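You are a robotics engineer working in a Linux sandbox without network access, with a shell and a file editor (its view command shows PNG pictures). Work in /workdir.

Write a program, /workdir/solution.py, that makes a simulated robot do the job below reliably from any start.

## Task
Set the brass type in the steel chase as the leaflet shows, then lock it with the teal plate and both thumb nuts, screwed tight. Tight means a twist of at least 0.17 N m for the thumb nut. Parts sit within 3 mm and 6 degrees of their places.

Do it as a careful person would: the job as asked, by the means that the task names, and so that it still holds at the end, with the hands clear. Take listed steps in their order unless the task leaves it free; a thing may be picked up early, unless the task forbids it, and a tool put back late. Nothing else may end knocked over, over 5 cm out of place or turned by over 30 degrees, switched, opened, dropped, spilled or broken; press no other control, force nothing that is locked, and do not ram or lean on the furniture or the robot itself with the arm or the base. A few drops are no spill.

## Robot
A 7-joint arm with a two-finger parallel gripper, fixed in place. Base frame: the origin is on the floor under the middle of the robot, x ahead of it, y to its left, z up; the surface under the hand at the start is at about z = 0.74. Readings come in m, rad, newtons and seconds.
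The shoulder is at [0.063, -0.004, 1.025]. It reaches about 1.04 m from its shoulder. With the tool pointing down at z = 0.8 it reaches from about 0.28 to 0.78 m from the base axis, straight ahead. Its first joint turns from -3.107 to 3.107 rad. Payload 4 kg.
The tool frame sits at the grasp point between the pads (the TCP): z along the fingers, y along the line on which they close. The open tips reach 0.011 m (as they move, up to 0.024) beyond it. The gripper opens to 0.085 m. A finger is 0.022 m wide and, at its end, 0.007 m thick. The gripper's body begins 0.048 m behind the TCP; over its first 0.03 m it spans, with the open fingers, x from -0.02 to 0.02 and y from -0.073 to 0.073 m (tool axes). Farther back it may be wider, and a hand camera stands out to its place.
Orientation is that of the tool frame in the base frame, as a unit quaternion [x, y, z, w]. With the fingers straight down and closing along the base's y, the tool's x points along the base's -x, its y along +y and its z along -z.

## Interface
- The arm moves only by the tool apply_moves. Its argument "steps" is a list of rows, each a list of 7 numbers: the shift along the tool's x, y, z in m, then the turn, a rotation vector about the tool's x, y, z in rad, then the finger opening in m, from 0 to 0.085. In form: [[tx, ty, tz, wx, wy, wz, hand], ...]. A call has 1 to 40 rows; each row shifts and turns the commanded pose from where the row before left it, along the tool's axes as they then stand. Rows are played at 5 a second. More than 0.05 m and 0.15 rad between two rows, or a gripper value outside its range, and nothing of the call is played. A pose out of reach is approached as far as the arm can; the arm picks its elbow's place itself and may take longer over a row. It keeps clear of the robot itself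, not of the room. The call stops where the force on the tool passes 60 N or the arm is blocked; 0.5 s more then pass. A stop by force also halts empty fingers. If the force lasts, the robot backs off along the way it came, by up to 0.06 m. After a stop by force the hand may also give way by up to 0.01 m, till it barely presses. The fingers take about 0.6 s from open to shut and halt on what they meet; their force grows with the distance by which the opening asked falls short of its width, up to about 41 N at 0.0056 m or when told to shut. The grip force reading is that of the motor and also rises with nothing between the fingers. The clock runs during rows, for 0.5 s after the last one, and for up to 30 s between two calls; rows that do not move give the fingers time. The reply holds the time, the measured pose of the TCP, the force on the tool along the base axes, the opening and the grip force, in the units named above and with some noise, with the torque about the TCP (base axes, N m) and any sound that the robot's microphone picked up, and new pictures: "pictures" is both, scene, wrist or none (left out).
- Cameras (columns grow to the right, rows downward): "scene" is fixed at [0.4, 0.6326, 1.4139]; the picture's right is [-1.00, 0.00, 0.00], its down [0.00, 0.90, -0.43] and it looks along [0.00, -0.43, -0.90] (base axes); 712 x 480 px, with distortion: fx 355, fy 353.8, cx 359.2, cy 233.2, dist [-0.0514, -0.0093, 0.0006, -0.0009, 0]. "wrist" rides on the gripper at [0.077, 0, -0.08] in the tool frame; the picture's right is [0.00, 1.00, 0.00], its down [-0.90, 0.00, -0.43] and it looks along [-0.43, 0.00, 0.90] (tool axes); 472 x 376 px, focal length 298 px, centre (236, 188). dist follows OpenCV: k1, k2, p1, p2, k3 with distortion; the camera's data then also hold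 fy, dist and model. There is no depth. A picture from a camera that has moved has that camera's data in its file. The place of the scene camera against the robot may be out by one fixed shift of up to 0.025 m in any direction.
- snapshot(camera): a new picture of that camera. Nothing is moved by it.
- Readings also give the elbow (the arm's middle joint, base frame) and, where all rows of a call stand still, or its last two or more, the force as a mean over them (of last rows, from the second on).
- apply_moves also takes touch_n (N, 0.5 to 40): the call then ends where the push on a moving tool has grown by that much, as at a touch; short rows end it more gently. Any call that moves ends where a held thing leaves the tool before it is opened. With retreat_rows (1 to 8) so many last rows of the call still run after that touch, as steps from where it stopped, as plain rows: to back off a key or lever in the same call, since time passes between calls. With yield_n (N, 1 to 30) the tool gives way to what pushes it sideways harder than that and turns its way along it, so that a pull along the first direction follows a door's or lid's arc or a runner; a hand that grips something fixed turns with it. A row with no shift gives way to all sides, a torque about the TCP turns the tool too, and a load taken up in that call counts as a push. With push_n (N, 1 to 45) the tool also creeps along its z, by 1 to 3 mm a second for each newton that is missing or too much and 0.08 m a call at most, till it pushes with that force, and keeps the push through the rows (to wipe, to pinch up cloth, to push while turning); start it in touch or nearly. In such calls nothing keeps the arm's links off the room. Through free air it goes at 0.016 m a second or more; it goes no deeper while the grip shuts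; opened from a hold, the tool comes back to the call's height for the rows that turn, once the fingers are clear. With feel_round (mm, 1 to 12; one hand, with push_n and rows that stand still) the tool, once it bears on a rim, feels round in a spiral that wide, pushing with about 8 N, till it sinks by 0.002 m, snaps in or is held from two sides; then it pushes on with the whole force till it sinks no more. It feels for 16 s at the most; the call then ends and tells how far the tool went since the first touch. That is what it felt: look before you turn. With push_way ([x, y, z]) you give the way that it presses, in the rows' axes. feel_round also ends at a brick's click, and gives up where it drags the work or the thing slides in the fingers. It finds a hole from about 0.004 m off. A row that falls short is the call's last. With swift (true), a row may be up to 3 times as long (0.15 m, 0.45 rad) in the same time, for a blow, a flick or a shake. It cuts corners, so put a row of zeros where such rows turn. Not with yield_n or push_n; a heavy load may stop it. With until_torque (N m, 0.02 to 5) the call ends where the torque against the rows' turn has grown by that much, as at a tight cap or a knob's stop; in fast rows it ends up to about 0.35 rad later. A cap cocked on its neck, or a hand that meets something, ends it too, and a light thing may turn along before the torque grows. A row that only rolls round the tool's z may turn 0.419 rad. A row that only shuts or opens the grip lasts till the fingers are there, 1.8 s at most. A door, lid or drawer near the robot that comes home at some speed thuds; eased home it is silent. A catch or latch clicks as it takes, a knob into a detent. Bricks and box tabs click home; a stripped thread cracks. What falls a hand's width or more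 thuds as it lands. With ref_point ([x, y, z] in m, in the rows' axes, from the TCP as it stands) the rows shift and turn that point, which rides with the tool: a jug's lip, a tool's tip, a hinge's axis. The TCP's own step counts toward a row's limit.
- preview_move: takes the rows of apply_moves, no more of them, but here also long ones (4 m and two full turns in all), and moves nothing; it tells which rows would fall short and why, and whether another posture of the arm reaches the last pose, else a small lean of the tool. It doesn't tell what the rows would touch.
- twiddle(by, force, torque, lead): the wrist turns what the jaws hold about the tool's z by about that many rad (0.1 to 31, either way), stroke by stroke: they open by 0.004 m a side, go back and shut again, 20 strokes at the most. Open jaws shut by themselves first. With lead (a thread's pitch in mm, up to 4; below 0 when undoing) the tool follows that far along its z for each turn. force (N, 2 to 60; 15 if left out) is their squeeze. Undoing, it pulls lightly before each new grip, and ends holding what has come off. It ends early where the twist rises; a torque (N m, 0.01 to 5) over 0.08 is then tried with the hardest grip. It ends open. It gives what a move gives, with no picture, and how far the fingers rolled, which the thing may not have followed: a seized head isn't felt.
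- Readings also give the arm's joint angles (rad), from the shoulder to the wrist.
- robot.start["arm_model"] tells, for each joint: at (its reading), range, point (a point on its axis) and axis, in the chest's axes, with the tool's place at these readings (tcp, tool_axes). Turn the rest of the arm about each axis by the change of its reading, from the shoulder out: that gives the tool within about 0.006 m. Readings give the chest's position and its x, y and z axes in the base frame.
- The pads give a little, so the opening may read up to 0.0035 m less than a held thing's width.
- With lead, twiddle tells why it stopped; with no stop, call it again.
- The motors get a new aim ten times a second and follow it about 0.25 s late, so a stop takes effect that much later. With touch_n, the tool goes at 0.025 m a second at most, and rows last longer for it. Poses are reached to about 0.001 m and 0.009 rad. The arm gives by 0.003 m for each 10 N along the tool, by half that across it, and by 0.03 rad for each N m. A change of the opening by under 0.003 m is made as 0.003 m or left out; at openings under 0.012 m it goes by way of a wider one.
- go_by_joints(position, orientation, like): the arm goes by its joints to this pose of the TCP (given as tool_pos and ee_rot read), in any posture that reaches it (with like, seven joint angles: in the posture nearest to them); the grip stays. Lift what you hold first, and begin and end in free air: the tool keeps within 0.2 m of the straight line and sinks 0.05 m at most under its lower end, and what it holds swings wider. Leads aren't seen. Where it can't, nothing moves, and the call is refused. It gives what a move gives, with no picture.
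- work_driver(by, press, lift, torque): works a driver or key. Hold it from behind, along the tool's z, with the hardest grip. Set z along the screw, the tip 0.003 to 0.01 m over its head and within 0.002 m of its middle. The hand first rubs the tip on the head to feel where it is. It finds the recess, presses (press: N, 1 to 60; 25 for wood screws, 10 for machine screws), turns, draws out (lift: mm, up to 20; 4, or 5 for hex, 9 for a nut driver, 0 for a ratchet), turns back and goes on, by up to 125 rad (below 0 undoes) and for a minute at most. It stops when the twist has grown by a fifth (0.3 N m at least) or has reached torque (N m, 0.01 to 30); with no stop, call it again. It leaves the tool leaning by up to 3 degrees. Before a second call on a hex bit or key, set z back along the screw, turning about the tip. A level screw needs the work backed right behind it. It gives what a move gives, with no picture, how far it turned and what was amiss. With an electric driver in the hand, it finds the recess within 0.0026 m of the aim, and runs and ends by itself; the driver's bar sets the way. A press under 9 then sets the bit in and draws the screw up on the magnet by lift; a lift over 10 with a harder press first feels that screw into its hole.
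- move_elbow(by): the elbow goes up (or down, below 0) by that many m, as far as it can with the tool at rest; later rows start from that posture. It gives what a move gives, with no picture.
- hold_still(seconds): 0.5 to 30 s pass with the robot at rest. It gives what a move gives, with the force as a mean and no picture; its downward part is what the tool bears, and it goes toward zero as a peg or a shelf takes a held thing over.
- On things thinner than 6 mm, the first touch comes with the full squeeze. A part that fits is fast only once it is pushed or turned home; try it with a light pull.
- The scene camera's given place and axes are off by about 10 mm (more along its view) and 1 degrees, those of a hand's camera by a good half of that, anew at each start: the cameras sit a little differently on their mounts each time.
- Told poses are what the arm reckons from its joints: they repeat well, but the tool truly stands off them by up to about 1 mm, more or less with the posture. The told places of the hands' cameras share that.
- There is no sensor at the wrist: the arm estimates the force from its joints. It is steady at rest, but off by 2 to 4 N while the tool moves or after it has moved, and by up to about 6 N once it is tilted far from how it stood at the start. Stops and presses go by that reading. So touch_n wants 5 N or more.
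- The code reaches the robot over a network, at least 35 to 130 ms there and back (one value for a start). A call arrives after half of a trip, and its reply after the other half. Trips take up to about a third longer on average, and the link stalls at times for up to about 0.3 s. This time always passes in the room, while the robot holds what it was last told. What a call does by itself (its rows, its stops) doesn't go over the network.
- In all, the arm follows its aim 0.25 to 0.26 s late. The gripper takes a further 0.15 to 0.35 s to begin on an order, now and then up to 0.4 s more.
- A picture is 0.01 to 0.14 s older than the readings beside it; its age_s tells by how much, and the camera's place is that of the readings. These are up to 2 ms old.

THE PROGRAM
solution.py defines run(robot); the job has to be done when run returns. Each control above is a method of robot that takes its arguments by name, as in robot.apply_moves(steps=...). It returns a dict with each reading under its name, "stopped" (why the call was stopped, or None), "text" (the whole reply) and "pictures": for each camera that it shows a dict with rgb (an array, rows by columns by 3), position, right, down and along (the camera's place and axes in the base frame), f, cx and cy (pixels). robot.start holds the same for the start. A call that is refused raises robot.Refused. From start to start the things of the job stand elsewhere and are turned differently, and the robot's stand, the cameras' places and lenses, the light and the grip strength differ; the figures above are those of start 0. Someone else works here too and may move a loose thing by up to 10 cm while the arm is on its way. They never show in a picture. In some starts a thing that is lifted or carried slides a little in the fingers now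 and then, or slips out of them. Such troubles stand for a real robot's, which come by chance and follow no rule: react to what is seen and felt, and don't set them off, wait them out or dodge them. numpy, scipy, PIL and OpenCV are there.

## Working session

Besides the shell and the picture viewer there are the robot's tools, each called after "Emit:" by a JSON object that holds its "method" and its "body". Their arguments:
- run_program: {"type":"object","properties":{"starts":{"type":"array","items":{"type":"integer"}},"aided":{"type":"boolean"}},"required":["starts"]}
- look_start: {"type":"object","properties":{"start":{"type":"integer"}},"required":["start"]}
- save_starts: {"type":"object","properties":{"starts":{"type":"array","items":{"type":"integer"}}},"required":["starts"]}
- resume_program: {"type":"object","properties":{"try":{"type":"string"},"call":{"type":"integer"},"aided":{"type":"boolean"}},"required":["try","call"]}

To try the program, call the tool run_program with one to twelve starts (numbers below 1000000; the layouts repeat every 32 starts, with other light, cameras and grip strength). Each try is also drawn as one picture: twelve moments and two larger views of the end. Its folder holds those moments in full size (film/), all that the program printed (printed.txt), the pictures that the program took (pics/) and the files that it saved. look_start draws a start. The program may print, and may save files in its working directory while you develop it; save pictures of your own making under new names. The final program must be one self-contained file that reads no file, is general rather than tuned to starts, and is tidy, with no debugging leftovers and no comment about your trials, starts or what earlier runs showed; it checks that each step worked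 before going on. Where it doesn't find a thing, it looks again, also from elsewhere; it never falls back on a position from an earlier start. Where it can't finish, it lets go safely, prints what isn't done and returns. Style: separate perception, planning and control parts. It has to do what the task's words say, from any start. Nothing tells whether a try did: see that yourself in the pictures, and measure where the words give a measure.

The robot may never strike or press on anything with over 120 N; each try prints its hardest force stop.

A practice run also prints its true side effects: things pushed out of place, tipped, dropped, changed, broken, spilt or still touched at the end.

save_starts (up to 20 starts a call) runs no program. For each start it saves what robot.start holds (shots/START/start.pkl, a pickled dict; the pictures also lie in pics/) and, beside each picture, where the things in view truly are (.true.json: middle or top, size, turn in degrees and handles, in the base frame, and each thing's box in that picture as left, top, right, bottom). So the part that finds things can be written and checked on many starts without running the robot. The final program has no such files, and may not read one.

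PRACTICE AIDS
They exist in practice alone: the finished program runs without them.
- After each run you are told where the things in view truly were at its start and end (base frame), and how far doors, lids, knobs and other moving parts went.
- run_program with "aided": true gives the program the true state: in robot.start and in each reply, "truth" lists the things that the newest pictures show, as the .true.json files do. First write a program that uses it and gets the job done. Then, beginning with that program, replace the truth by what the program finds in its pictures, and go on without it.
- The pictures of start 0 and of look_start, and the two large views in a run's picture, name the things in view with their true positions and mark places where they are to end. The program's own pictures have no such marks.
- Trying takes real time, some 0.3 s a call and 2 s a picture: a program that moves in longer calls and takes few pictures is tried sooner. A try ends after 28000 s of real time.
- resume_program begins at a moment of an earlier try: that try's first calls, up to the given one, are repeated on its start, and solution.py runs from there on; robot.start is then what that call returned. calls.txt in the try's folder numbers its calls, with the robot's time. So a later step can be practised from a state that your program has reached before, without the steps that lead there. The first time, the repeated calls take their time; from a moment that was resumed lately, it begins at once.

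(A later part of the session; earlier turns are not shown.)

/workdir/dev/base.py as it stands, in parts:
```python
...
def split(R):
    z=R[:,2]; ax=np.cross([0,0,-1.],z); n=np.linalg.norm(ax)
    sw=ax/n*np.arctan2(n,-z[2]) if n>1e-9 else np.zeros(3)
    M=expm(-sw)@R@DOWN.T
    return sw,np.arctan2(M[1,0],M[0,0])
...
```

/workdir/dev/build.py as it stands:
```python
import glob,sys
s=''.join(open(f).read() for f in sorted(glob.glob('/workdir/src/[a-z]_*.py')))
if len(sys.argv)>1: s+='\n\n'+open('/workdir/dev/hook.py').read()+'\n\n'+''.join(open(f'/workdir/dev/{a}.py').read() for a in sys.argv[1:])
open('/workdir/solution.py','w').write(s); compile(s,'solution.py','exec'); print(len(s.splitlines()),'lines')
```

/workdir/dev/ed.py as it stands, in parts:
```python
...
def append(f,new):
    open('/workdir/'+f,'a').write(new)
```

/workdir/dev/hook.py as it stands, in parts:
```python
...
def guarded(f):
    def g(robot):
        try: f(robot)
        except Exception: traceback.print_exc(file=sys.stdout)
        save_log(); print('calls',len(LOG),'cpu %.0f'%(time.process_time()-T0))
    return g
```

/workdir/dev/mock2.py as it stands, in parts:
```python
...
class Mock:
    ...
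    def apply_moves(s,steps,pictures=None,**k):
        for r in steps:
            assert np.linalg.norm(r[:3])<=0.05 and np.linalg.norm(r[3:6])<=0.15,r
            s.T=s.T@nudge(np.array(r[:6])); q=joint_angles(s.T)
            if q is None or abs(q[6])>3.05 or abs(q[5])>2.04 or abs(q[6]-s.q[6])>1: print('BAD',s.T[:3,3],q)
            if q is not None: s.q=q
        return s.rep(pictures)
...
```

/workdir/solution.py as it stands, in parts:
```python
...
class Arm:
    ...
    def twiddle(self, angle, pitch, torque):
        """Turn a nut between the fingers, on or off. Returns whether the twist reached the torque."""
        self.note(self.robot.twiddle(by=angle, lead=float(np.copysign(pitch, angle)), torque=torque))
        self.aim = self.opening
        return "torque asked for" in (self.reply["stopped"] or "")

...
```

Emit:
{"method": "run_program", "body": {"starts": [100,101,102,103,104,105,106,107,108,109,110,111], "aided": false}}

```text
start 100: the program ran to its end; ended at 1671 s after 705 calls; force stops 0; side effects: none; picture: runs/025_start100/film.png
truly, at the start (base frame, m): spacer block middle [0.574, -0.192, 0.756], turned -95.0 degrees; letter k die middle [0.66, 0.245, 0.758], turned 0.0 degrees; letter n die middle [0.736, 0.277, 0.752], turned 11.0 degrees; letter a die middle [0.544, 0.357, 0.758], turned -93.0 degrees; letter h die middle [0.663, 0.17, 0.758], turned -27.0 degrees; letter t die middle [0.551, 0.164, 0.758], turned 103.0 degrees; spacer block middle [0.515, -0.075, 0.75], turned 122.0 degrees; spacer block middle [0.614, -0.197, 0.756], turned 152.0 degrees; heart die middle [0.637, 0.295, 0.758], turned -1.0 degrees; letter u die middle [0.705, 0.157, 0.755], turned 35.0 degrees; letter o die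 middle [0.587, 0.399, 0.755], turned -135.0 degrees; letter y die middle [0.626, 0.258, 0.758], turned -156.0 degrees; leaf die middle [0.649, 0.401, 0.752], turned 72.0 degrees; spacer block middle [0.512, -0.202, 0.756], turned -128.0 degrees; border die middle [0.513, -0.246, 0.758], turned 15.0 degrees; star die middle [0.519, 0.111, 0.752], turned -113.0 degrees
truly, at the end (base frame, m): spacer block middle [0.65, -0.013, 0.762], turned 90.0 degrees; letter k die middle [0.65, 0.08, 0.764], turned -90.0 degrees; letter n die middle [0.65, 0.06, 0.764], turned 90.0 degrees; letter a die middle [0.65, 0.041, 0.764], turned -90.0 degrees; letter h die middle [0.65, 0.021, 0.764], turned 90.0 degrees; letter t die middle [0.65, 0.002, 0.764], turned -90.0 degrees; spacer block middle [0.65, 0.096, 0.762], turned -90.0 degrees; spacer block middle [0.612, 0.096, 0.762], turned -90.0 degrees; heart die middle [0.612, 0.081, 0.764], turned -90.0 degrees; letter u die middle [0.612, 0.062, 0.764], turned -90.0 degrees; letter o die middle [0.612, 0.041, 0.764], turned 90.0 degrees; letter y die middle [0.612, 0.021, 0.764], turned -90.0 degrees; leaf die middle [0.612, 0.003, 0.764], turned -90.0 degrees; spacer block middle [0.612, -0.014, 0.762], turned 90.0 degrees; border die middle [0.574, 0.006, 0.764], turned -90.0 degrees; star die middle [0.574, 0.041, 0.764], turned -90.0 degrees
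The type is set and locked.

start 101: the program ran to its end; ended at 2048 s after 826 calls; force stops 0; side effects: none; picture: runs/025_start101/film.png
truly, at the start (base frame, m): spacer block middle [0.631, -0.143, 0.756], turned -27.0 degrees; letter k die middle [0.787, 0.295, 0.752], turned 109.0 degrees; letter n die middle [0.652, 0.301, 0.758], turned -94.0 degrees; letter a die middle [0.635, 0.35, 0.758], turned -21.0 degrees; letter h die middle [0.573, 0.111, 0.752], turned 91.0 degrees; letter t die middle [0.591, 0.196, 0.758], turned 37.0 degrees; spacer block middle [0.712, -0.1, 0.75], turned 91.0 degrees; spacer block middle [0.579, -0.231, 0.756], turned -134.0 degrees; heart die middle [0.722, 0.297, 0.758], turned -16.0 degrees; letter u die middle [0.549, 0.252, 0.755], turned 131.0 degrees; letter o die middle [0.661, 0.41, 0.752], turned -178.0 degrees; letter y die middle [0.652, 0.245, 0.758], turned -83.0 degrees; leaf die middle [0.612, 0.411, 0.752], turned -52.0 degrees; spacer block middle [0.576, -0.189, 0.756], turned -62.0 degrees; border die middle [0.663, -0.189, 0.758], turned -171.0 degrees; star die middle [0.716, 0.136, 0.75], turned 12.0 degrees
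truly, at the end (base frame, m): spacer block middle [0.7, -0.013, 0.762], turned 90.0 degrees; letter k die middle [0.7, 0.08, 0.764], turned -90.0 degrees; letter n die middle [0.7, 0.06, 0.764], turned 90.0 degrees; letter a die middle [0.7, 0.041, 0.764], turned -90.0 degrees; letter h die middle [0.7, 0.02, 0.764], turned -90.0 degrees; letter t die middle [0.7, 0.002, 0.764], turned -90.0 degrees; spacer block middle [0.7, 0.096, 0.762], turned -90.0 degrees; spacer block middle [0.662, -0.013, 0.762], turned 90.0 degrees; heart die middle [0.662, 0.081, 0.764], turned -90.0 degrees; letter u die middle [0.662, 0.062, 0.764], turned -90.0 degrees; letter o die middle [0.662, 0.041, 0.764], turned 90.0 degrees; letter y die middle [0.662, 0.021, 0.764], turned -90.0 degrees; leaf die middle [0.662, 0.003, 0.764], turned -90.0 degrees; spacer block middle [0.662, 0.096, 0.762], turned 90.0 degrees; border die middle [0.624, 0.077, 0.764], turned -90.0 degrees; star die middle [0.624, 0.041, 0.764], turned -90.0 degrees
Trouble: the H slipped out of the fingers
Trouble: the T is not where it was seen
The type is set and locked.

start 102: the program ran to its end; ended at 2618 s after 1132 calls; force stops 0; side effects: none; picture: runs/025_start102/film.png
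truly, at the start (base frame, m): spacer block middle [0.405, 0.006, 0.75], turned -151.0 degrees; letter k die middle [0.629, 0.276, 0.752], turned 33.0 degrees; letter n die middle [0.511, 0.294, 0.758], turned -8.0 degrees; letter a die middle [0.457, 0.345, 0.758], turned 109.0 degrees; letter h die middle [0.516, 0.161, 0.758], turned -80.0 degrees; letter t die middle [0.459, 0.144, 0.752], turned -46.0 degrees; spacer block middle [0.474, -0.145, 0.756], turned -87.0 degrees; spacer block middle [0.441, -0.114, 0.75], turned -14.0 degrees; heart die middle [0.581, 0.303, 0.758], turned 26.0 degrees; letter u die middle [0.604, 0.181, 0.755], turned -142.0 degrees; letter o die middle [0.482, 0.41, 0.75], turned 9.0 degrees; letter y die middle [0.502, 0.245, 0.758], turned -83.0 degrees; leaf die middle [0.567, 0.404, 0.752], turned 87.0 degrees; spacer block middle [0.427, -0.233, 0.756], turned -118.0 degrees; border die middle [0.506, -0.203, 0.758], turned 34.0 degrees; star die middle [0.464, 0.274, 0.758], turned -116.0 degrees
truly, at the end (base frame, m): spacer block middle [0.55, 0.094, 0.762], turned -91.0 degrees; letter k die middle [0.549, 0.078, 0.764], turned -91.0 degrees; letter n die middle [0.549, 0.058, 0.764], turned 89.0 degrees; letter a die middle [0.549, 0.039, 0.764], turned -91.0 degrees; letter h die middle [0.548, 0.019, 0.764], turned 89.0 degrees; letter t die middle [0.547, 0.0, 0.764], turned -91.0 degrees; spacer block middle [0.512, 0.095, 0.762], turned 89.0 degrees; spacer block middle [0.547, -0.016, 0.762], turned 89.0 degrees; heart die middle [0.512, 0.08, 0.764], turned -91.0 degrees; letter u die middle [0.511, 0.061, 0.764], turned -91.0 degrees; letter o die middle [0.51, 0.04, 0.764], turned -91.0 degrees; letter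 y die middle [0.51, 0.02, 0.764], turned -91.0 degrees; leaf die middle [0.51, 0.001, 0.764], turned -91.0 degrees; spacer block middle [0.509, -0.015, 0.762], turned 89.0 degrees; border die middle [0.472, 0.006, 0.764], turned -91.0 degrees; star die middle [0.473, 0.041, 0.764], turned -91.0 degrees
Trouble: the heart slipped out of the fingers
Trouble: the U is not where it was seen
Trouble: the nut is upside down: it slides over the thread
Trouble: the nut slipped out of the fingers
Trouble: the leaf is not where it was seen
Trouble: the nut slipped out of the fingers
Trouble: the nut is upside down: it slides over the thread
Trouble: the nut slipped out of the fingers
Trouble: the nut is upside down: it slides over the thread
The type is set and locked.

start 103: the program ran to its end; ended at 1852 s after 760 calls; force stops 0; side effects: none; picture: runs/025_start103/film.png
truly, at the start (base frame, m): spacer block middle [0.43, -0.059, 0.756], turned -173.0 degrees; letter k die middle [0.56, 0.345, 0.758], turned 0.0 degrees; letter n die middle [0.541, 0.382, 0.758], turned 53.0 degrees; letter a die middle [0.52, 0.51, 0.75], turned 68.0 degrees; letter h die middle [0.574, 0.245, 0.755], turned 124.0 degrees; letter t die middle [0.495, 0.259, 0.758], turned -150.0 degrees; spacer block middle [0.472, -0.109, 0.756], turned 168.0 degrees; spacer block middle [0.542, -0.01, 0.75], turned -11.0 degrees; heart die middle [0.631, 0.4, 0.752], turned -122.0 degrees; letter u die middle [0.442, 0.471, 0.758], turned 159.0 degrees; letter o die middle [0.56, 0.457, 0.758], turned -86.0 degrees; letter y die middle [0.502, 0.345, 0.758], turned -83.0 degrees; leaf die middle [0.522, 0.438, 0.758], turned -49.0 degrees; spacer block middle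 [0.422, -0.122, 0.756], turned -58.0 degrees; border die middle [0.528, -0.128, 0.758], turned -159.0 degrees; star die middle [0.419, 0.232, 0.749], turned -114.0 degrees
truly, at the end (base frame, m): spacer block middle [0.55, 0.087, 0.762], turned -90.0 degrees; letter k die middle [0.55, 0.179, 0.764], turned -90.0 degrees; letter n die middle [0.55, 0.16, 0.764], turned 90.0 degrees; letter a die middle [0.55, 0.14, 0.764], turned -90.0 degrees; letter h die middle [0.55, 0.12, 0.764], turned 90.0 degrees; letter t die middle [0.55, 0.102, 0.764], turned -90.0 degrees; spacer block middle [0.512, 0.087, 0.762], turned -89.0 degrees; spacer block middle [0.549, 0.196, 0.762], turned 90.0 degrees; heart die middle [0.512, 0.181, 0.764], turned -90.0 degrees; letter u die middle [0.512, 0.162, 0.764], turned -90.0 degrees; letter o die middle [0.512, 0.141, 0.764], turned 90.0 degrees; letter y die middle [0.512, 0.121, 0.764], turned -90.0 degrees; leaf die middle [0.512, 0.102, 0.764], turned -90.0 degrees; spacer block middle [0.512, 0.196, 0.762], turned 90.0 degrees; border die middle [0.474, 0.177, 0.764], turned -90.0 degrees; star die middle [0.475, 0.141, 0.764], turned -90.0 degrees
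Trouble: the spacer is not where it was seen
The type is set and locked.

start 104: the program ran to its end; ended at 1719 s after 710 calls; force stops 0; side effects: none; picture: runs/025_start104/film.png
truly, at the start (base frame, m): spacer block middle [0.544, -0.195, 0.756], turned 17.0 degrees; letter k die middle [0.542, 0.315, 0.758], turned 63.0 degrees; letter n die middle [0.676, 0.306, 0.752], turned 104.0 degrees; letter a die middle [0.564, 0.36, 0.758], turned -98.0 degrees; letter h die middle [0.617, 0.2, 0.758], turned -130.0 degrees; letter t die middle [0.488, 0.191, 0.758], turned -11.0 degrees; spacer block middle [0.467, -0.074, 0.75], turned 138.0 degrees; spacer block middle [0.484, -0.197, 0.756], turned -117.0 degrees; heart die middle [0.603, 0.261, 0.758], turned 175.0 degrees; letter u die middle [0.487, 0.33, 0.758], turned 4.0 degrees; letter o die middle [0.61, 0.357, 0.758], turned -86.0 degrees; letter y die middle [0.552, 0.245, 0.758], turned -83.0 degrees; leaf die middle [0.601, 0.401, 0.754], turned -30.0 degrees; spacer block middle [0.492, -0.245, 0.756], turned -171.0 degrees; border die middle [0.493, -0.128, 0.758], turned -44.0 degrees; star die middle [0.557, 0.165, 0.758], turned -28.0 degrees
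truly, at the end (base frame, m): spacer block middle [0.599, -0.013, 0.762], turned 90.0 degrees; letter k die middle [0.6, 0.079, 0.764], turned -90.0 degrees; letter n die middle [0.599, 0.06, 0.764], turned -90.0 degrees; letter a die middle [0.6, 0.04, 0.764], turned -90.0 degrees; letter h die middle [0.599, 0.02, 0.764], turned -90.0 degrees; letter t die middle [0.6, 0.002, 0.764], turned -90.0 degrees; spacer block middle [0.599, 0.096, 0.762], turned -90.0 degrees; spacer block middle [0.562, 0.096, 0.762], turned 90.0 degrees; heart die middle [0.562, 0.081, 0.764], turned -90.0 degrees; letter u die middle [0.562, 0.062, 0.764], turned -90.0 degrees; letter o die middle [0.562, 0.041, 0.764], turned 90.0 degrees; letter y die middle [0.562, 0.021, 0.764], turned -90.0 degrees; leaf die middle [0.562, 0.003, 0.764], turned -90.0 degrees; spacer block middle [0.562, -0.013, 0.762], turned -90.0 degrees; border die middle [0.524, 0.077, 0.764], turned 90.0 degrees; star die middle [0.524, 0.041, 0.764], turned -90.0 degrees
Trouble: the Y is not where it was seen
The type is set and locked.

start 105: the program ran to its end; ended at 2017 s after 887 calls; force stops 0; side effects: none; picture: runs/025_start105/film.png
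truly, at the start (base frame, m): spacer block middle [0.614, -0.228, 0.756], turned -86.0 degrees; letter k die middle [0.738, 0.197, 0.752], turned -86.0 degrees; letter n die middle [0.637, 0.252, 0.758], turned 74.0 degrees; letter a die middle [0.641, 0.353, 0.755], turned -55.0 degrees; letter h die middle [0.56, 0.192, 0.758], turned 30.0 degrees; letter t die middle [0.565, 0.096, 0.75], turned -6.0 degrees; spacer block middle [0.518, -0.228, 0.756], turned 36.0 degrees; spacer block middle [0.588, -0.286, 0.756], turned -178.0 degrees; heart die middle [0.713, 0.2, 0.748], turned -161.0 degrees; letter u die middle [0.537, 0.314, 0.758], turned -151.0 degrees; letter o die middle [0.666, 0.309, 0.758], turned -90.0 degrees; letter y die middle [0.72, 0.265, 0.749], turned -133.0 degrees; leaf die middle [0.586, 0.313, 0.758], turned -159.0 degrees; spacer block middle [0.515, -0.189, 0.756], turned -92.0 degrees; border die middle [0.543, -0.293, 0.758], turned -121.0 degrees; star die middle [0.513, 0.15, 0.758], turned -23.0 degrees
truly, at the end (base frame, m): spacer block middle [0.649, -0.063, 0.762], turned 89.0 degrees; letter k die middle [0.65, 0.029, 0.764], turned -90.0 degrees; letter n die middle [0.65, 0.01, 0.764], turned 90.0 degrees; letter a die middle [0.65, -0.01, 0.764], turned -90.0 degrees; letter h die middle [0.65, -0.03, 0.764], turned 90.0 degrees; letter t die middle [0.65, -0.048, 0.764], turned -91.0 degrees; spacer block middle [0.612, 0.046, 0.762], turned -90.0 degrees; spacer block middle [0.612, -0.063, 0.762], turned -90.0 degrees; heart die middle [0.612, 0.031, 0.764], turned -90.0 degrees; letter u die middle [0.612, 0.012, 0.764], turned -90.0 degrees; letter o die middle [0.612, -0.009, 0.764], turned 90.0 degrees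; letter y die middle [0.612, -0.029, 0.764], turned -90.0 degrees; leaf die middle [0.612, -0.047, 0.764], turned -90.0 degrees; spacer block middle [0.65, 0.046, 0.762], turned 90.0 degrees; border die middle [0.574, -0.044, 0.764], turned 90.0 degrees; star die middle [0.574, -0.009, 0.764], turned -90.0 degrees
Trouble: the T is not where it was seen
Trouble: the T slipped out of the fingers
Trouble: the O slipped out of the fingers
Trouble: the Y slipped out of the fingers
The type is set and locked.

start 106: the program ran to its end; ended at 2364 s after 785 calls; force stops 0; side effects: none; picture: runs/025_start106/film.png
truly, at the start (base frame, m): spacer block middle [0.53, -0.106, 0.756], turned 76.0 degrees; letter k die middle [0.64, 0.366, 0.758], turned 6.0 degrees; letter n die middle [0.602, 0.367, 0.758], turned -15.0 degrees; letter a die middle [0.489, 0.509, 0.75], turned 111.0 degrees; letter h die middle [0.614, 0.291, 0.758], turned 24.0 degrees; letter t die middle [0.534, 0.305, 0.758], turned -23.0 degrees; spacer block middle [0.514, -0.013, 0.75], turned -19.0 degrees; spacer block middle [0.472, -0.092, 0.756], turned -84.0 degrees; heart die middle [0.572, 0.418, 0.758], turned 123.0 degrees; letter u die middle [0.448, 0.333, 0.755], turned 34.0 degrees; letter o die middle [0.571, 0.459, 0.758], turned -173.0 degrees; letter y die middle [0.622, 0.406, 0.758], turned 30.0 degrees; leaf die middle [0.572, 0.511, 0.752], turned -37.0 degrees; spacer block middle [0.483, -0.058, 0.756], turned 48.0 degrees; border die middle [0.578, -0.065, 0.758], turned -92.0 degrees; star die middle [0.494, 0.245, 0.752], turned 109.0 degrees
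truly, at the end (base frame, m): spacer block middle [0.562, 0.196, 0.762], turned -90.0 degrees; letter k die middle [0.6, 0.179, 0.764], turned -90.0 degrees; letter n die middle [0.6, 0.16, 0.764], turned 90.0 degrees; letter a die middle [0.6, 0.14, 0.764], turned -90.0 degrees; letter h die middle [0.6, 0.12, 0.764], turned 90.0 degrees; letter t die middle [0.599, 0.102, 0.764], turned -90.0 degrees; spacer block middle [0.6, 0.195, 0.762], turned 90.0 degrees; spacer block middle [0.562, 0.087, 0.762], turned 90.0 degrees; heart die middle [0.562, 0.181, 0.764], turned -90.0 degrees; letter u die middle [0.562, 0.162, 0.764], turned -90.0 degrees; letter o die middle [0.562, 0.141, 0.764], turned -90.0 degrees; letter y die middle [0.562, 0.121, 0.764], turned -90.0 degrees; leaf die middle [0.562, 0.102, 0.764], turned -90.0 degrees; spacer block middle [0.599, 0.086, 0.762], turned -90.0 degrees; border die middle [0.525, 0.176, 0.764], turned 90.0 degrees; star die middle [0.524, 0.141, 0.764], turned -90.0 degrees
Trouble: the K is not where it was seen
The type is set and locked.

start 107: the program ran to its end; ended at 1918 s after 769 calls; force stops 0; side effects: none; picture: runs/025_start107/film.png
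truly, at the start (base frame, m): spacer block middle [0.536, -0.208, 0.756], turned -93.0 degrees; letter k die middle [0.666, 0.29, 0.752], turned -57.0 degrees; letter n die middle [0.552, 0.301, 0.758], turned -94.0 degrees; letter a die middle [0.53, 0.359, 0.758], turned -179.0 degrees; letter h die middle [0.507, 0.235, 0.758], turned -97.0 degrees; letter t die middle [0.586, 0.173, 0.758], turned -131.0 degrees; spacer block middle [0.475, -0.116, 0.753], turned 173.0 degrees; spacer block middle [0.484, -0.153, 0.756], turned 48.0 degrees; heart die middle [0.655, 0.25, 0.752], turned -91.0 degrees; letter u die middle [0.448, 0.376, 0.752], turned -66.0 degrees; letter o die middle [0.602, 0.404, 0.754], turned 128.0 degrees; letter y die middle [0.61, 0.305, 0.758], turned 143.0 degrees; leaf die middle [0.549, 0.402, 0.752], turned 43.0 degrees; spacer block middle [0.485, -0.226, 0.756], turned -36.0 degrees; border die middle [0.537, -0.121, 0.757], turned -147.0 degrees; star die middle [0.51, 0.139, 0.749], turned -104.0 degrees
truly, at the end (base frame, m): spacer block middle [0.6, -0.013, 0.762], turned 90.0 degrees; letter k die middle [0.6, 0.079, 0.764], turned -90.0 degrees; letter n die middle [0.6, 0.06, 0.764], turned 90.0 degrees; letter a die middle [0.6, 0.04, 0.764], turned -90.0 degrees; letter h die middle [0.6, 0.02, 0.764], turned 90.0 degrees; letter t die middle [0.6, 0.002, 0.764], turned -90.0 degrees; spacer block middle [0.562, -0.013, 0.762], turned -90.0 degrees; spacer block middle [0.6, 0.096, 0.762], turned 90.0 degrees; heart die middle [0.562, 0.081, 0.764], turned -90.0 degrees; letter u die middle [0.562, 0.062, 0.764], turned -90.0 degrees; letter o die middle [0.562, 0.041, 0.764], turned -90.0 degrees; letter y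 die middle [0.562, 0.021, 0.764], turned -90.0 degrees; leaf die middle [0.562, 0.002, 0.764], turned -90.0 degrees; spacer block middle [0.562, 0.096, 0.762], turned 90.0 degrees; border die middle [0.524, 0.006, 0.764], turned -90.0 degrees; star die middle [0.525, 0.041, 0.764], turned -90.0 degrees
Trouble: the T is not where it was seen
The type is set and locked.

start 108: the program ran to its end; ended at 2247 s after 964 calls; force stops 0; side effects: none; picture: runs/025_start108/film.png
truly, at the start (base frame, m): spacer block middle [0.665, -0.158, 0.756], turned 114.0 degrees; letter k die middle [0.644, 0.293, 0.758], turned 99.0 degrees; letter n die middle [0.717, 0.287, 0.75], turned -6.0 degrees; letter a die middle [0.544, 0.407, 0.758], turned -93.0 degrees; letter h die middle [0.639, 0.194, 0.752], turned 98.0 degrees; letter t die middle [0.549, 0.324, 0.758], turned -159.0 degrees; spacer block middle [0.522, -0.141, 0.756], turned -111.0 degrees; spacer block middle [0.608, -0.2, 0.756], turned -114.0 degrees; heart die middle [0.736, 0.362, 0.752], turned 41.0 degrees; letter u die middle [0.502, 0.314, 0.755], turned 56.0 degrees; letter o die middle [0.59, 0.451, 0.755], turned -134.0 degrees; letter y die middle [0.685, 0.353, 0.758], turned -157.0 degrees; leaf die middle [0.602, 0.407, 0.758], turned 90.0 degrees; spacer block middle [0.595, -0.151, 0.756], turned 21.0 degrees; border die middle [0.604, -0.092, 0.758], turned 170.0 degrees; star die middle [0.513, 0.109, 0.752], turned -143.0 degrees
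truly, at the end (base frame, m): spacer block middle [0.612, 0.146, 0.762], turned -90.0 degrees; letter k die middle [0.65, 0.13, 0.764], turned -90.0 degrees; letter n die middle [0.65, 0.11, 0.764], turned -90.0 degrees; letter a die middle [0.65, 0.091, 0.764], turned -90.0 degrees; letter h die middle [0.65, 0.071, 0.764], turned -90.0 degrees; letter t die middle [0.65, 0.052, 0.764], turned -90.0 degrees; spacer block middle [0.65, 0.037, 0.762], turned 90.0 degrees; spacer block middle [0.612, 0.037, 0.762], turned 90.0 degrees; heart die middle [0.612, 0.131, 0.764], turned -90.0 degrees; letter u die middle [0.612, 0.112, 0.764], turned -90.0 degrees; letter o die middle [0.612, 0.091, 0.764], turned 90.0 degrees; letter y die middle [0.612, 0.071, 0.764], turned -90.0 degrees; leaf die middle [0.612, 0.053, 0.764], turned -90.0 degrees; spacer block middle [0.65, 0.146, 0.762], turned 90.0 degrees; border die middle [0.574, 0.056, 0.764], turned -90.0 degrees; star die middle [0.575, 0.091, 0.764], turned -90.0 degrees
Trouble: the K is not where it was seen
Trouble: the K slipped out of the fingers
Trouble: the border slipped out of the fingers
Trouble: the border slipped out of the fingers
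Trouble: the plate slipped out of the fingers
The type is set and locked.

start 109: the program ran to its end; ended at 1973 s after 815 calls; force stops 0; side effects: none; picture: runs/025_start109/film.png
truly, at the start (base frame, m): spacer block middle [0.554, -0.113, 0.75], turned -32.0 degrees; letter k die middle [0.719, 0.311, 0.749], turned 166.0 degrees; letter n die middle [0.717, 0.271, 0.75], turned 73.0 degrees; letter a die middle [0.561, 0.383, 0.758], turned -3.0 degrees; letter h die middle [0.52, 0.284, 0.758], turned 65.0 degrees; letter t die middle [0.573, 0.243, 0.758], turned -108.0 degrees; spacer block middle [0.594, -0.231, 0.756], turned -144.0 degrees; spacer block middle [0.665, -0.25, 0.756], turned 101.0 degrees; heart die middle [0.648, 0.279, 0.758], turned -67.0 degrees; letter u die middle [0.705, 0.159, 0.752], turned 178.0 degrees; letter o die middle [0.647, 0.345, 0.758], turned 38.0 degrees; letter y die middle [0.66, 0.239, 0.758], turned -46.0 degrees; leaf die middle [0.669, 0.415, 0.752], turned 69.0 degrees; spacer block middle [0.53, -0.195, 0.756], turned -100.0 degrees; border die middle [0.623, -0.101, 0.75], turned 0.0 degrees; star die middle [0.513, 0.117, 0.752], turned -45.0 degrees
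truly, at the end (base frame, m): spacer block middle [0.65, 0.096, 0.762], turned 90.0 degrees; letter k die middle [0.65, 0.08, 0.764], turned -90.0 degrees; letter n die middle [0.65, 0.06, 0.764], turned -90.0 degrees; letter a die middle [0.65, 0.041, 0.764], turned -90.0 degrees; letter h die middle [0.65, 0.021, 0.764], turned 90.0 degrees; letter t die middle [0.65, 0.002, 0.764], turned -90.0 degrees; spacer block middle [0.612, 0.096, 0.762], turned 90.0 degrees; spacer block middle [0.612, -0.013, 0.762], turned -90.0 degrees; heart die middle [0.612, 0.081, 0.764], turned -90.0 degrees; letter u die middle [0.612, 0.062, 0.764], turned -90.0 degrees; letter o die middle [0.612, 0.041, 0.764], turned 90.0 degrees; letter y die middle [0.612, 0.021, 0.764], turned -90.0 degrees; leaf die middle [0.612, 0.003, 0.764], turned -90.0 degrees; spacer block middle [0.65, -0.013, 0.762], turned 90.0 degrees; border die middle [0.574, 0.006, 0.764], turned -90.0 degrees; star die middle [0.574, 0.041, 0.764], turned -90.0 degrees
The type is set and locked.

start 110: the program ran to its end; ended at 2094 s after 792 calls; force stops 0; side effects: none; picture: runs/025_start110/film.png
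truly, at the start (base frame, m): spacer block middle [0.613, -0.059, 0.75], turned -170.0 degrees; letter k die middle [0.66, 0.295, 0.758], turned 0.0 degrees; letter n die middle [0.602, 0.351, 0.758], turned -94.0 degrees; letter a die middle [0.631, 0.451, 0.755], turned -144.0 degrees; letter h die middle [0.566, 0.334, 0.758], turned 19.0 degrees; letter t die middle [0.557, 0.291, 0.758], turned 150.0 degrees; spacer block middle [0.557, -0.192, 0.756], turned -159.0 degrees; spacer block middle [0.671, -0.066, 0.75], turned 84.0 degrees; heart die middle [0.723, 0.344, 0.752], turned -180.0 degrees; letter u die middle [0.498, 0.301, 0.754], turned 65.0 degrees; letter o die middle [0.677, 0.407, 0.758], turned 118.0 degrees; letter y die middle [0.721, 0.296, 0.749], turned -7.0 degrees; leaf die middle [0.602, 0.407, 0.758], turned 90.0 degrees; spacer block middle [0.561, -0.055, 0.75], turned 177.0 degrees; border die middle [0.628, -0.115, 0.758], turned -92.0 degrees; star die middle [0.551, 0.226, 0.758], turned -179.0 degrees
truly, at the end (base frame, m): spacer block middle [0.65, 0.146, 0.762], turned -90.0 degrees; letter k die middle [0.65, 0.13, 0.764], turned -90.0 degrees; letter n die middle [0.65, 0.11, 0.764], turned 90.0 degrees; letter a die middle [0.65, 0.091, 0.764], turned -90.0 degrees; letter h die middle [0.65, 0.071, 0.764], turned 90.0 degrees; letter t die middle [0.65, 0.052, 0.764], turned -90.0 degrees; spacer block middle [0.612, 0.037, 0.762], turned -90.0 degrees; spacer block middle [0.612, 0.146, 0.762], turned -90.0 degrees; heart die middle [0.612, 0.131, 0.764], turned -90.0 degrees; letter u die middle [0.612, 0.112, 0.764], turned -90.0 degrees; letter o die middle [0.612, 0.091, 0.764], turned 90.0 degrees; letter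 y die middle [0.612, 0.071, 0.764], turned -90.0 degrees; leaf die middle [0.612, 0.053, 0.764], turned -90.0 degrees; spacer block middle [0.65, 0.037, 0.762], turned -90.0 degrees; border die middle [0.575, 0.127, 0.764], turned 90.0 degrees; star die middle [0.575, 0.091, 0.764], turned -90.0 degrees
Trouble: the K is not where it was seen
The type is set and locked.

start 111: the program ran to its end; ended at 2142 s after 924 calls; force stops 0; side effects: none; picture: runs/025_start111/film.png
truly, at the start (base frame, m): spacer block middle [0.548, -0.186, 0.756], turned 178.0 degrees; letter k die middle [0.664, 0.356, 0.758], turned 36.0 degrees; letter n die middle [0.816, 0.363, 0.752], turned 72.0 degrees; letter a die middle [0.544, 0.407, 0.758], turned -93.0 degrees; letter h die middle [0.537, 0.196, 0.755], turned -138.0 degrees; letter t die middle [0.66, 0.239, 0.758], turned -87.0 degrees; spacer block middle [0.577, -0.062, 0.75], turned 156.0 degrees; spacer block middle [0.522, -0.142, 0.756], turned -84.0 degrees; heart die middle [0.728, 0.323, 0.752], turned 151.0 degrees; letter u die middle [0.499, 0.219, 0.752], turned 4.0 degrees; letter o die middle [0.66, 0.407, 0.758], turned -86.0 degrees; letter y die middle [0.612, 0.361, 0.758], turned -110.0 degrees; leaf die middle [0.599, 0.432, 0.758], turned 136.0 degrees; spacer block middle [0.66, -0.055, 0.75], turned -128.0 degrees; border die middle [0.644, -0.184, 0.758], turned -52.0 degrees; star die middle [0.62, 0.252, 0.758], turned -153.0 degrees
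truly, at the end (base frame, m): spacer block middle [0.612, 0.037, 0.762], turned -91.0 degrees; letter k die middle [0.65, 0.13, 0.764], turned -90.0 degrees; letter n die middle [0.65, 0.11, 0.764], turned -90.0 degrees; letter a die middle [0.65, 0.091, 0.764], turned -90.0 degrees; letter h die middle [0.65, 0.071, 0.764], turned -90.0 degrees; letter t die middle [0.65, 0.052, 0.764], turned -90.0 degrees; spacer block middle [0.65, 0.037, 0.762], turned -90.0 degrees; spacer block middle [0.612, 0.146, 0.762], turned 90.0 degrees; heart die middle [0.612, 0.131, 0.764], turned -90.0 degrees; letter u die middle [0.612, 0.112, 0.764], turned -90.0 degrees; letter o die middle [0.612, 0.091, 0.764], turned 90.0 degrees; letter y die middle [0.612, 0.071, 0.764], turned -90.0 degrees; leaf die middle [0.612, 0.053, 0.764], turned -90.0 degrees; spacer block middle [0.65, 0.146, 0.762], turned -90.0 degrees; border die middle [0.574, 0.056, 0.764], turned 90.0 degrees; star die middle [0.575, 0.091, 0.764], turned -90.0 degrees
Trouble: the K slipped out of the fingers
Trouble: the A slipped out of the fingers
Trouble: the heart slipped out of the fingers
Trouble: the O slipped out of the fingers
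Trouble: the nut slipped out of the fingers
The type is set and locked.
```

View /workdir/runs/025_start102/film.png

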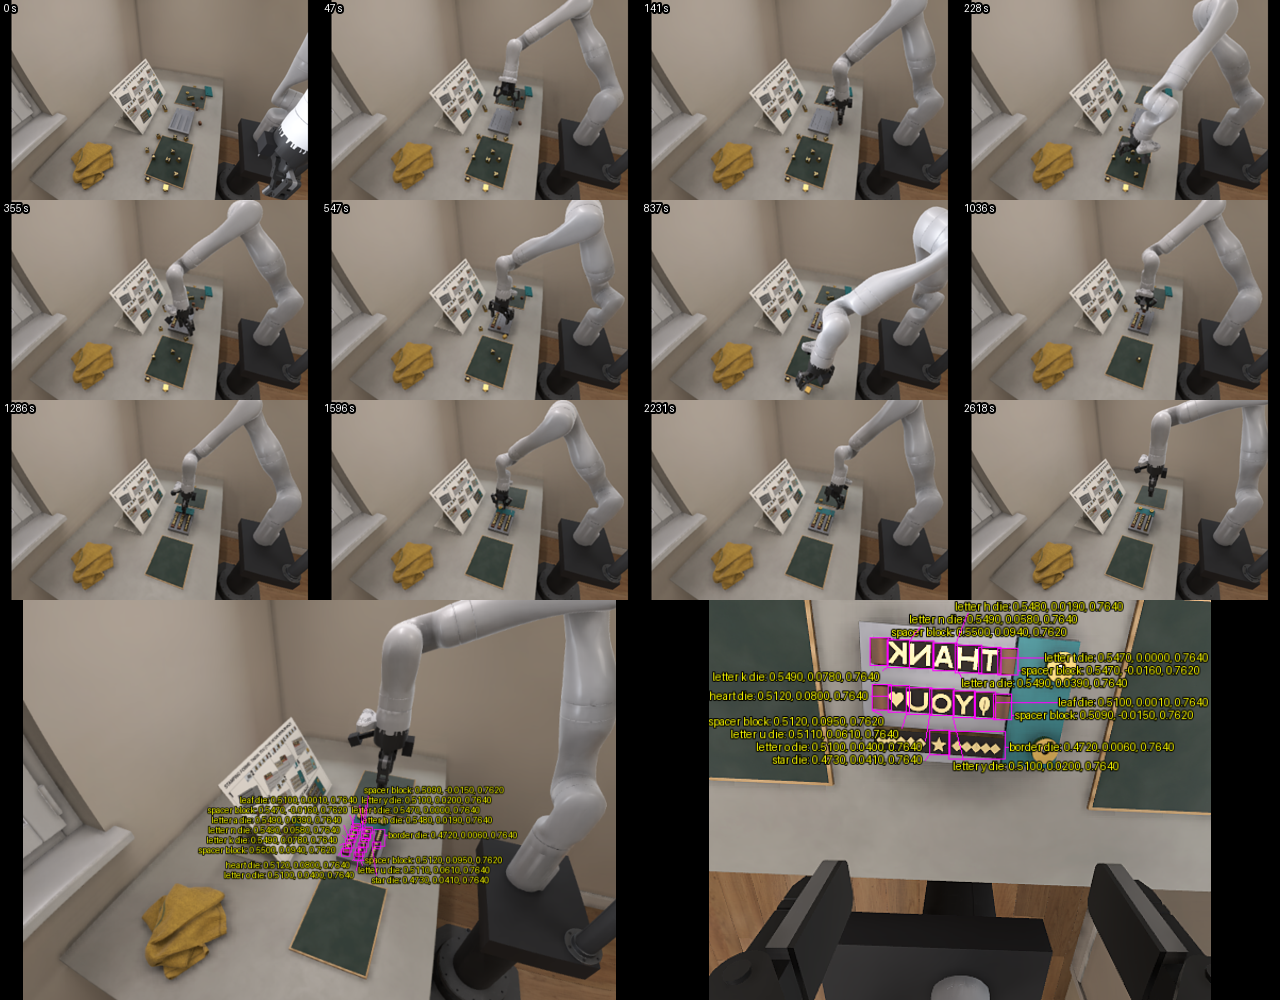

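```bash
cd /workdir; ls runs/025_start102 runs/025_start102/film; ls runs/025_start102/pics | tail -14; tail -25 runs/025_start102/calls.txt; cat runs/025_start102/printed.txt
```

```text
runs/025_start102:
calls.txt
film
film.png
pics
printed.txt
solution.py

runs/025_start102/film:
00_0s.png
01_47s.png
02_141s.png
03_228s.png
04_355s.png
05_547s.png
06_837s.png
07_1036s.png
08_1286s.png
09_1596s.png
10_2231s.png
11_2618s.png
983_wrist.json
983_wrist.png
985_wrist.json
985_wrist.png
987_wrist.json
987_wrist.png
990_wrist.json
990_wrist.png
992_wrist.json
992_wrist.png
995_wrist.json
995_wrist.png
998_wrist.json
998_wrist.png
1108 2554.8 s twiddle
1109 2555.8 s apply_moves
1110 2558.2 s apply_moves
1111 2559.0 s apply_moves
1112 2560.2 s move_elbow
1113 2563.8 s apply_moves
1114 2564.6 s apply_moves
1115 2569.2 s apply_moves
1116 2570.0 s apply_moves
1117 2571.5 s move_elbow
1118 2575.3 s apply_moves
1119 2576.7 s apply_moves
1120 2577.7 s apply_moves
1121 2590.8 s twiddle
1122 2598.4 s twiddle
1123 2599.4 s apply_moves
1124 2600.6 s move_elbow
1125 2602.4 s apply_moves
1126 2603.1 s apply_moves
1127 2606.8 s apply_moves
1128 2607.5 s apply_moves
1129 2612.2 s apply_moves
1130 2613.0 s apply_moves
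1131 2614.6 s move_elbow
1132 2618.2 s apply_moves
Trouble: the heart slipped out of the fingers
Trouble: the U is not where it was seen
Trouble: the nut is upside down: it slides over the thread
Trouble: the nut slipped out of the fingers
Trouble: the leaf is not where it was seen
Trouble: the nut slipped out of the fingers
Trouble: the nut is upside down: it slides over the thread
Trouble: the nut slipped out of the fingers
Trouble: the nut is upside down: it slides over the thread
The type is set and locked.
```

```bash
cd /workdir/dev; cat > endpics.py <<'E'
import sys,glob,os,cv2,numpy as np,json
ims=[]
for run in sorted(glob.glob('/workdir/runs/'+sys.argv[1])):
    ps=sorted(glob.glob(run+'/pics/*_wrist.png'),key=lambda p:int(os.path.basename(p).split('_')[0]))
    best=None
    for p in ps[-6:]:
        im=cv2.imread(p); f=im.astype(float)
        teal=((f[...,1]>1.5*f[...,2])&(f[...,0]>1.4*f[...,2])).sum(); brass=((f[...,2]>1.7*f[...,0])).sum()
        s=teal+3*brass
        if best is None or s>best[0]: best=(s,im,p)
    im=best[1][:300].copy(); im=cv2.resize(im,None,fx=.85,fy=.85,interpolation=cv2.INTER_AREA)
    cv2.putText(im,run.split('_')[-1],(4,16),0,.55,(0,0,255),2); ims.append(im)
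while len(ims)%4: ims.append(0*ims[0])
cv2.imwrite('/tmp/v.png',np.vstack([np.hstack(ims[i:i+4]) for i in range(0,len(ims),4)]))
E
python3 endpics.py '025_*'; for r in ../runs/025_*; do echo $r $(grep -c twiddle $r/calls.txt) ; done
```

```text
../runs/025_start100 12
../runs/025_start101 13
../runs/025_start102 12
../runs/025_start103 12
../runs/025_start104 12
../runs/025_start105 12
../runs/025_start106 19
../runs/025_start107 12
../runs/025_start108 12
../runs/025_start109 12
../runs/025_start110 15
../runs/025_start111 12
```

View /tmp/v.png

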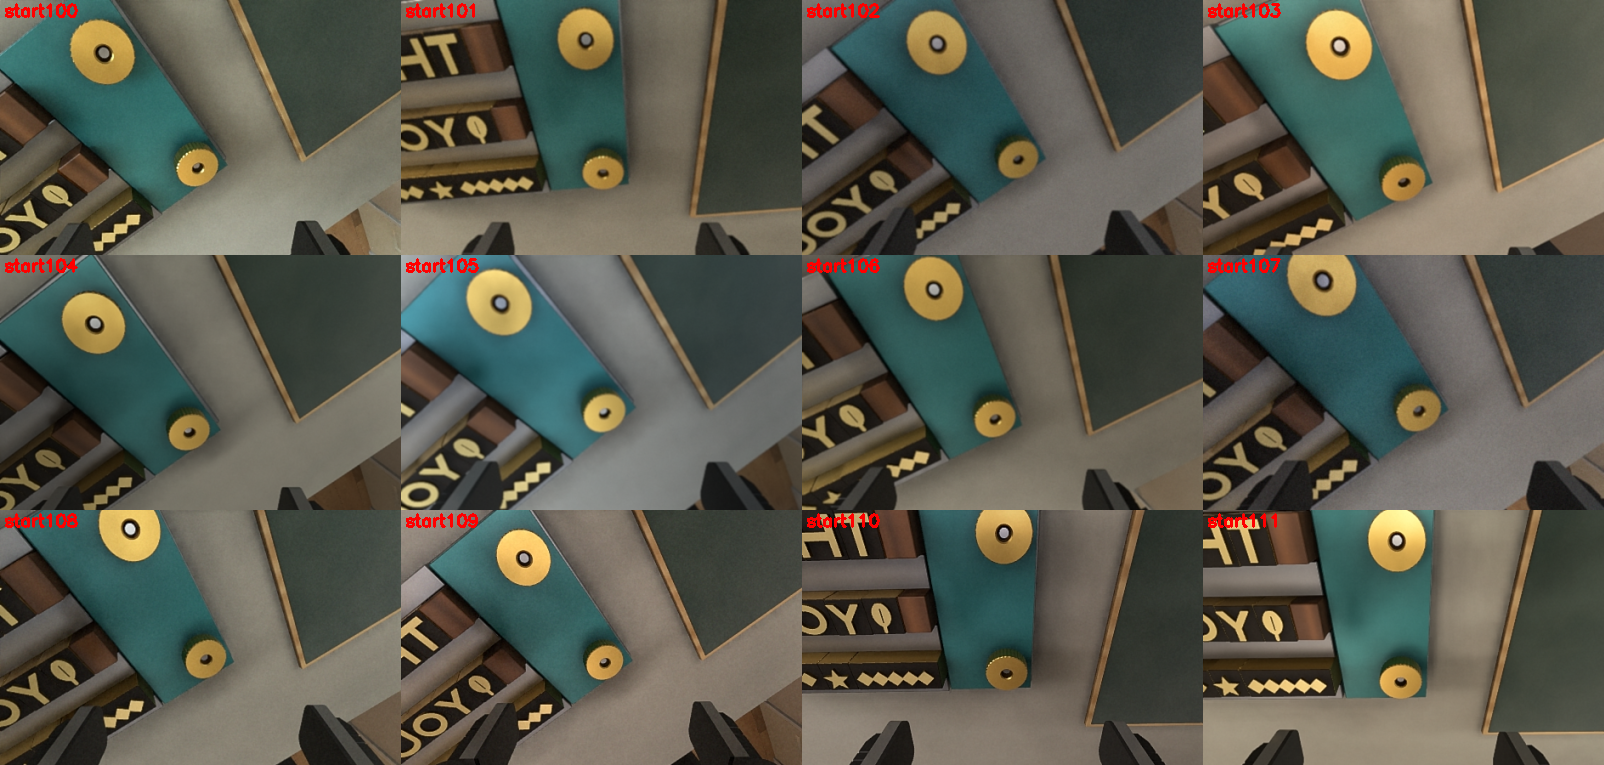

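```bash
cd /workdir; for s in 106 110 101 100; do echo $s; awk '{if($4=="twiddle") printf "%s(%.0fs) ",$1,$2-p; p=$2} END{print ""}' runs/025_start$s/calls.txt; done; grep -h twiddle runs/018_start*/dev.txt | cut -c1-260 | sed 's/  */ /g' | head -14; grep -h "STOP.*twist\|STOP.*torque\|STOP screw_on\|STOP tighten" runs/01[78]_start*/dev.txt runs/02[23]_start*/dev.txt| sed 's/^#[0-9]* *//; s/ F \[.*//' | sort | uniq -c | sort -rn | head
```

```text
106
695(22s) 697(59s) 699(60s) 701(80s) 703(57s) 714(70s) 716(66s) 718(12s) 719(8s) 747(22s) 749(60s) 751(60s) 753(66s) 755(66s) 757(62s) 759(61s) 772(70s) 774(21s) 775(6s) 
110
711(22s) 713(60s) 715(60s) 717(50s) 728(64s) 730(62s) 732(23s) 733(13s) 760(22s) 762(60s) 764(59s) 766(73s) 768(32s) 780(46s) 781(7s) 
101
733(22s) 735(60s) 737(59s) 739(77s) 750(59s) 752(14s) 753(8s) 798(23s) 800(60s) 802(59s) 804(71s) 815(23s) 816(8s) 
100
632(22s) 634(60s) 636(59s) 638(40s) 649(13s) 650(15s) 674(22s) 676(59s) 678(59s) 680(40s) 693(13s) 694(8s) 
#677 twiddle False [649.4 -9.8 791.8] {'wrist_torque': [0.28, 0.11, 0.01], 'opening': 0.0376, 'fingers rolled': 6.283, 'strokes': 3}
#679 twiddle False [649.3 -9.8 789.1] {'wrist_torque': [0.13, 0.1, 0.1], 'opening': 0.0376, 'fingers rolled': 12.566, 'strokes': 6}
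#681 twiddle False [648.8 -9.9 788.2] {'wrist_torque': [0.17, 0.07, 0.06], 'opening': 0.0372, 'fingers rolled': 12.566, 'strokes': 6}
#683 STOP twiddle the twist at the wrist rose to the torque asked for F [0.3, -0.3, -1.5] p [648.8 -10.4 790.4]
#683 twiddle True [648.8 -10.4 790.4] {'wrist_torque': [0.05, 0.17, 0.0], 'opening': 0.0372, 'fingers rolled': 6.004, 'strokes': 5}
#694 STOP twiddle the twist at the wrist rose to the torque asked for F [-0.4, -1.4, 1.1] p [649.4 -9.9 790.8]
#694 twiddle True [649.4 -9.9 790.8] {'wrist_torque': [0.25, -0.08, -0.01], 'opening': 0.0372, 'fingers rolled': 0.035, 'strokes': 2}
#695 STOP twiddle the twist at the wrist rose to the torque asked for F [0.2, -0.1, -0.2] p [649.3 -10. 790.8]
#695 twiddle True [649.3 -10. 790.8] {'wrist_torque': [0.12, 0.03, 0.01], 'opening': 0.0365, 'fingers rolled': 0.017, 'strokes': 2}
#752 twiddle False [574.7 -9.4 790.7] {'wrist_torque': [-0.05, 0.02, 0.02], 'opening': 0.0376, 'fingers rolled': 6.283, 'strokes': 3}
#754 twiddle False [575.3 -10.2 790.1] {'wrist_torque': [0.09, 0.1, 0.02], 'opening': 0.0376, 'fingers rolled': 12.566, 'strokes': 6}
#756 twiddle False [575.3 -10.3 788.3] {'wrist_torque': [0.2, 0.09, 0.03], 'opening': 0.0372, 'fingers rolled': 12.566, 'strokes': 6}
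#758 STOP twiddle the twist at the wrist rose to the torque asked for F [0.2, 0.9, -0.6] p [575.4 -10.5 790. ]
#758 twiddle True [575.4 -10.5 790. ] {'wrist_torque': [-0.03, 0.19, -0.05], 'opening': 0.0372, 'fingers rolled': 6.196, 'strokes': 5}
    154 STOP twiddle the twist at the wrist rose to the torque asked for
```

```bash
cd /workdir/dev; cp ../solution.py /tmp/solution_025.py; cp -r ../src /tmp/src_025; cat > x_tq.py <<'E'
def x(robot):
    def show(tag,r): print(tag,'t%.0f'%r['time_s'],np.round(np.array(r['tool_pos'])*1000,1),'F',r['contact_force'],'M',r['wrist_torque'],'o',r['opening'],'ff',r['finger_force'],'q7 %.3f'%r['joint angles'][6],r.get('fingers rolled'),r.get('strokes'),r['stopped'])
    print(robot.start['text'][:900]); show('start',robot.start)
    o=robot.start['opening']
    show('shut',robot.apply_moves(steps=[[0,0,0,0,0,0,0.0]]*6))
    for k in range(10): show('roll',robot.apply_moves(steps=[[0,0,0,0,0,0.02,0.0]]+[[0,0,0,0,0,0,0.0]]*2))
    show('fast',robot.apply_moves(steps=[[0,0,0,0,0,0.04,0.0]]*8,until_torque=0.23))
    show('open',robot.apply_moves(steps=[[0,0,0,0,0,0,o]]*4))
    for kw in (dict(by=2.0,torque=.23,lead=1.0),dict(by=2.0,torque=.23,force=60),dict(by=2.0,torque=.23,force=60,lead=1.0),dict(by=2.0,torque=.2),dict(by=2.0,torque=.33,force=60)):
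        r=robot.twiddle(**kw); show(str(kw),r)
    print(r['text'][:900])
run=guarded(x)
E
python3 build.py x_tq
```

```text
2880 lines
```

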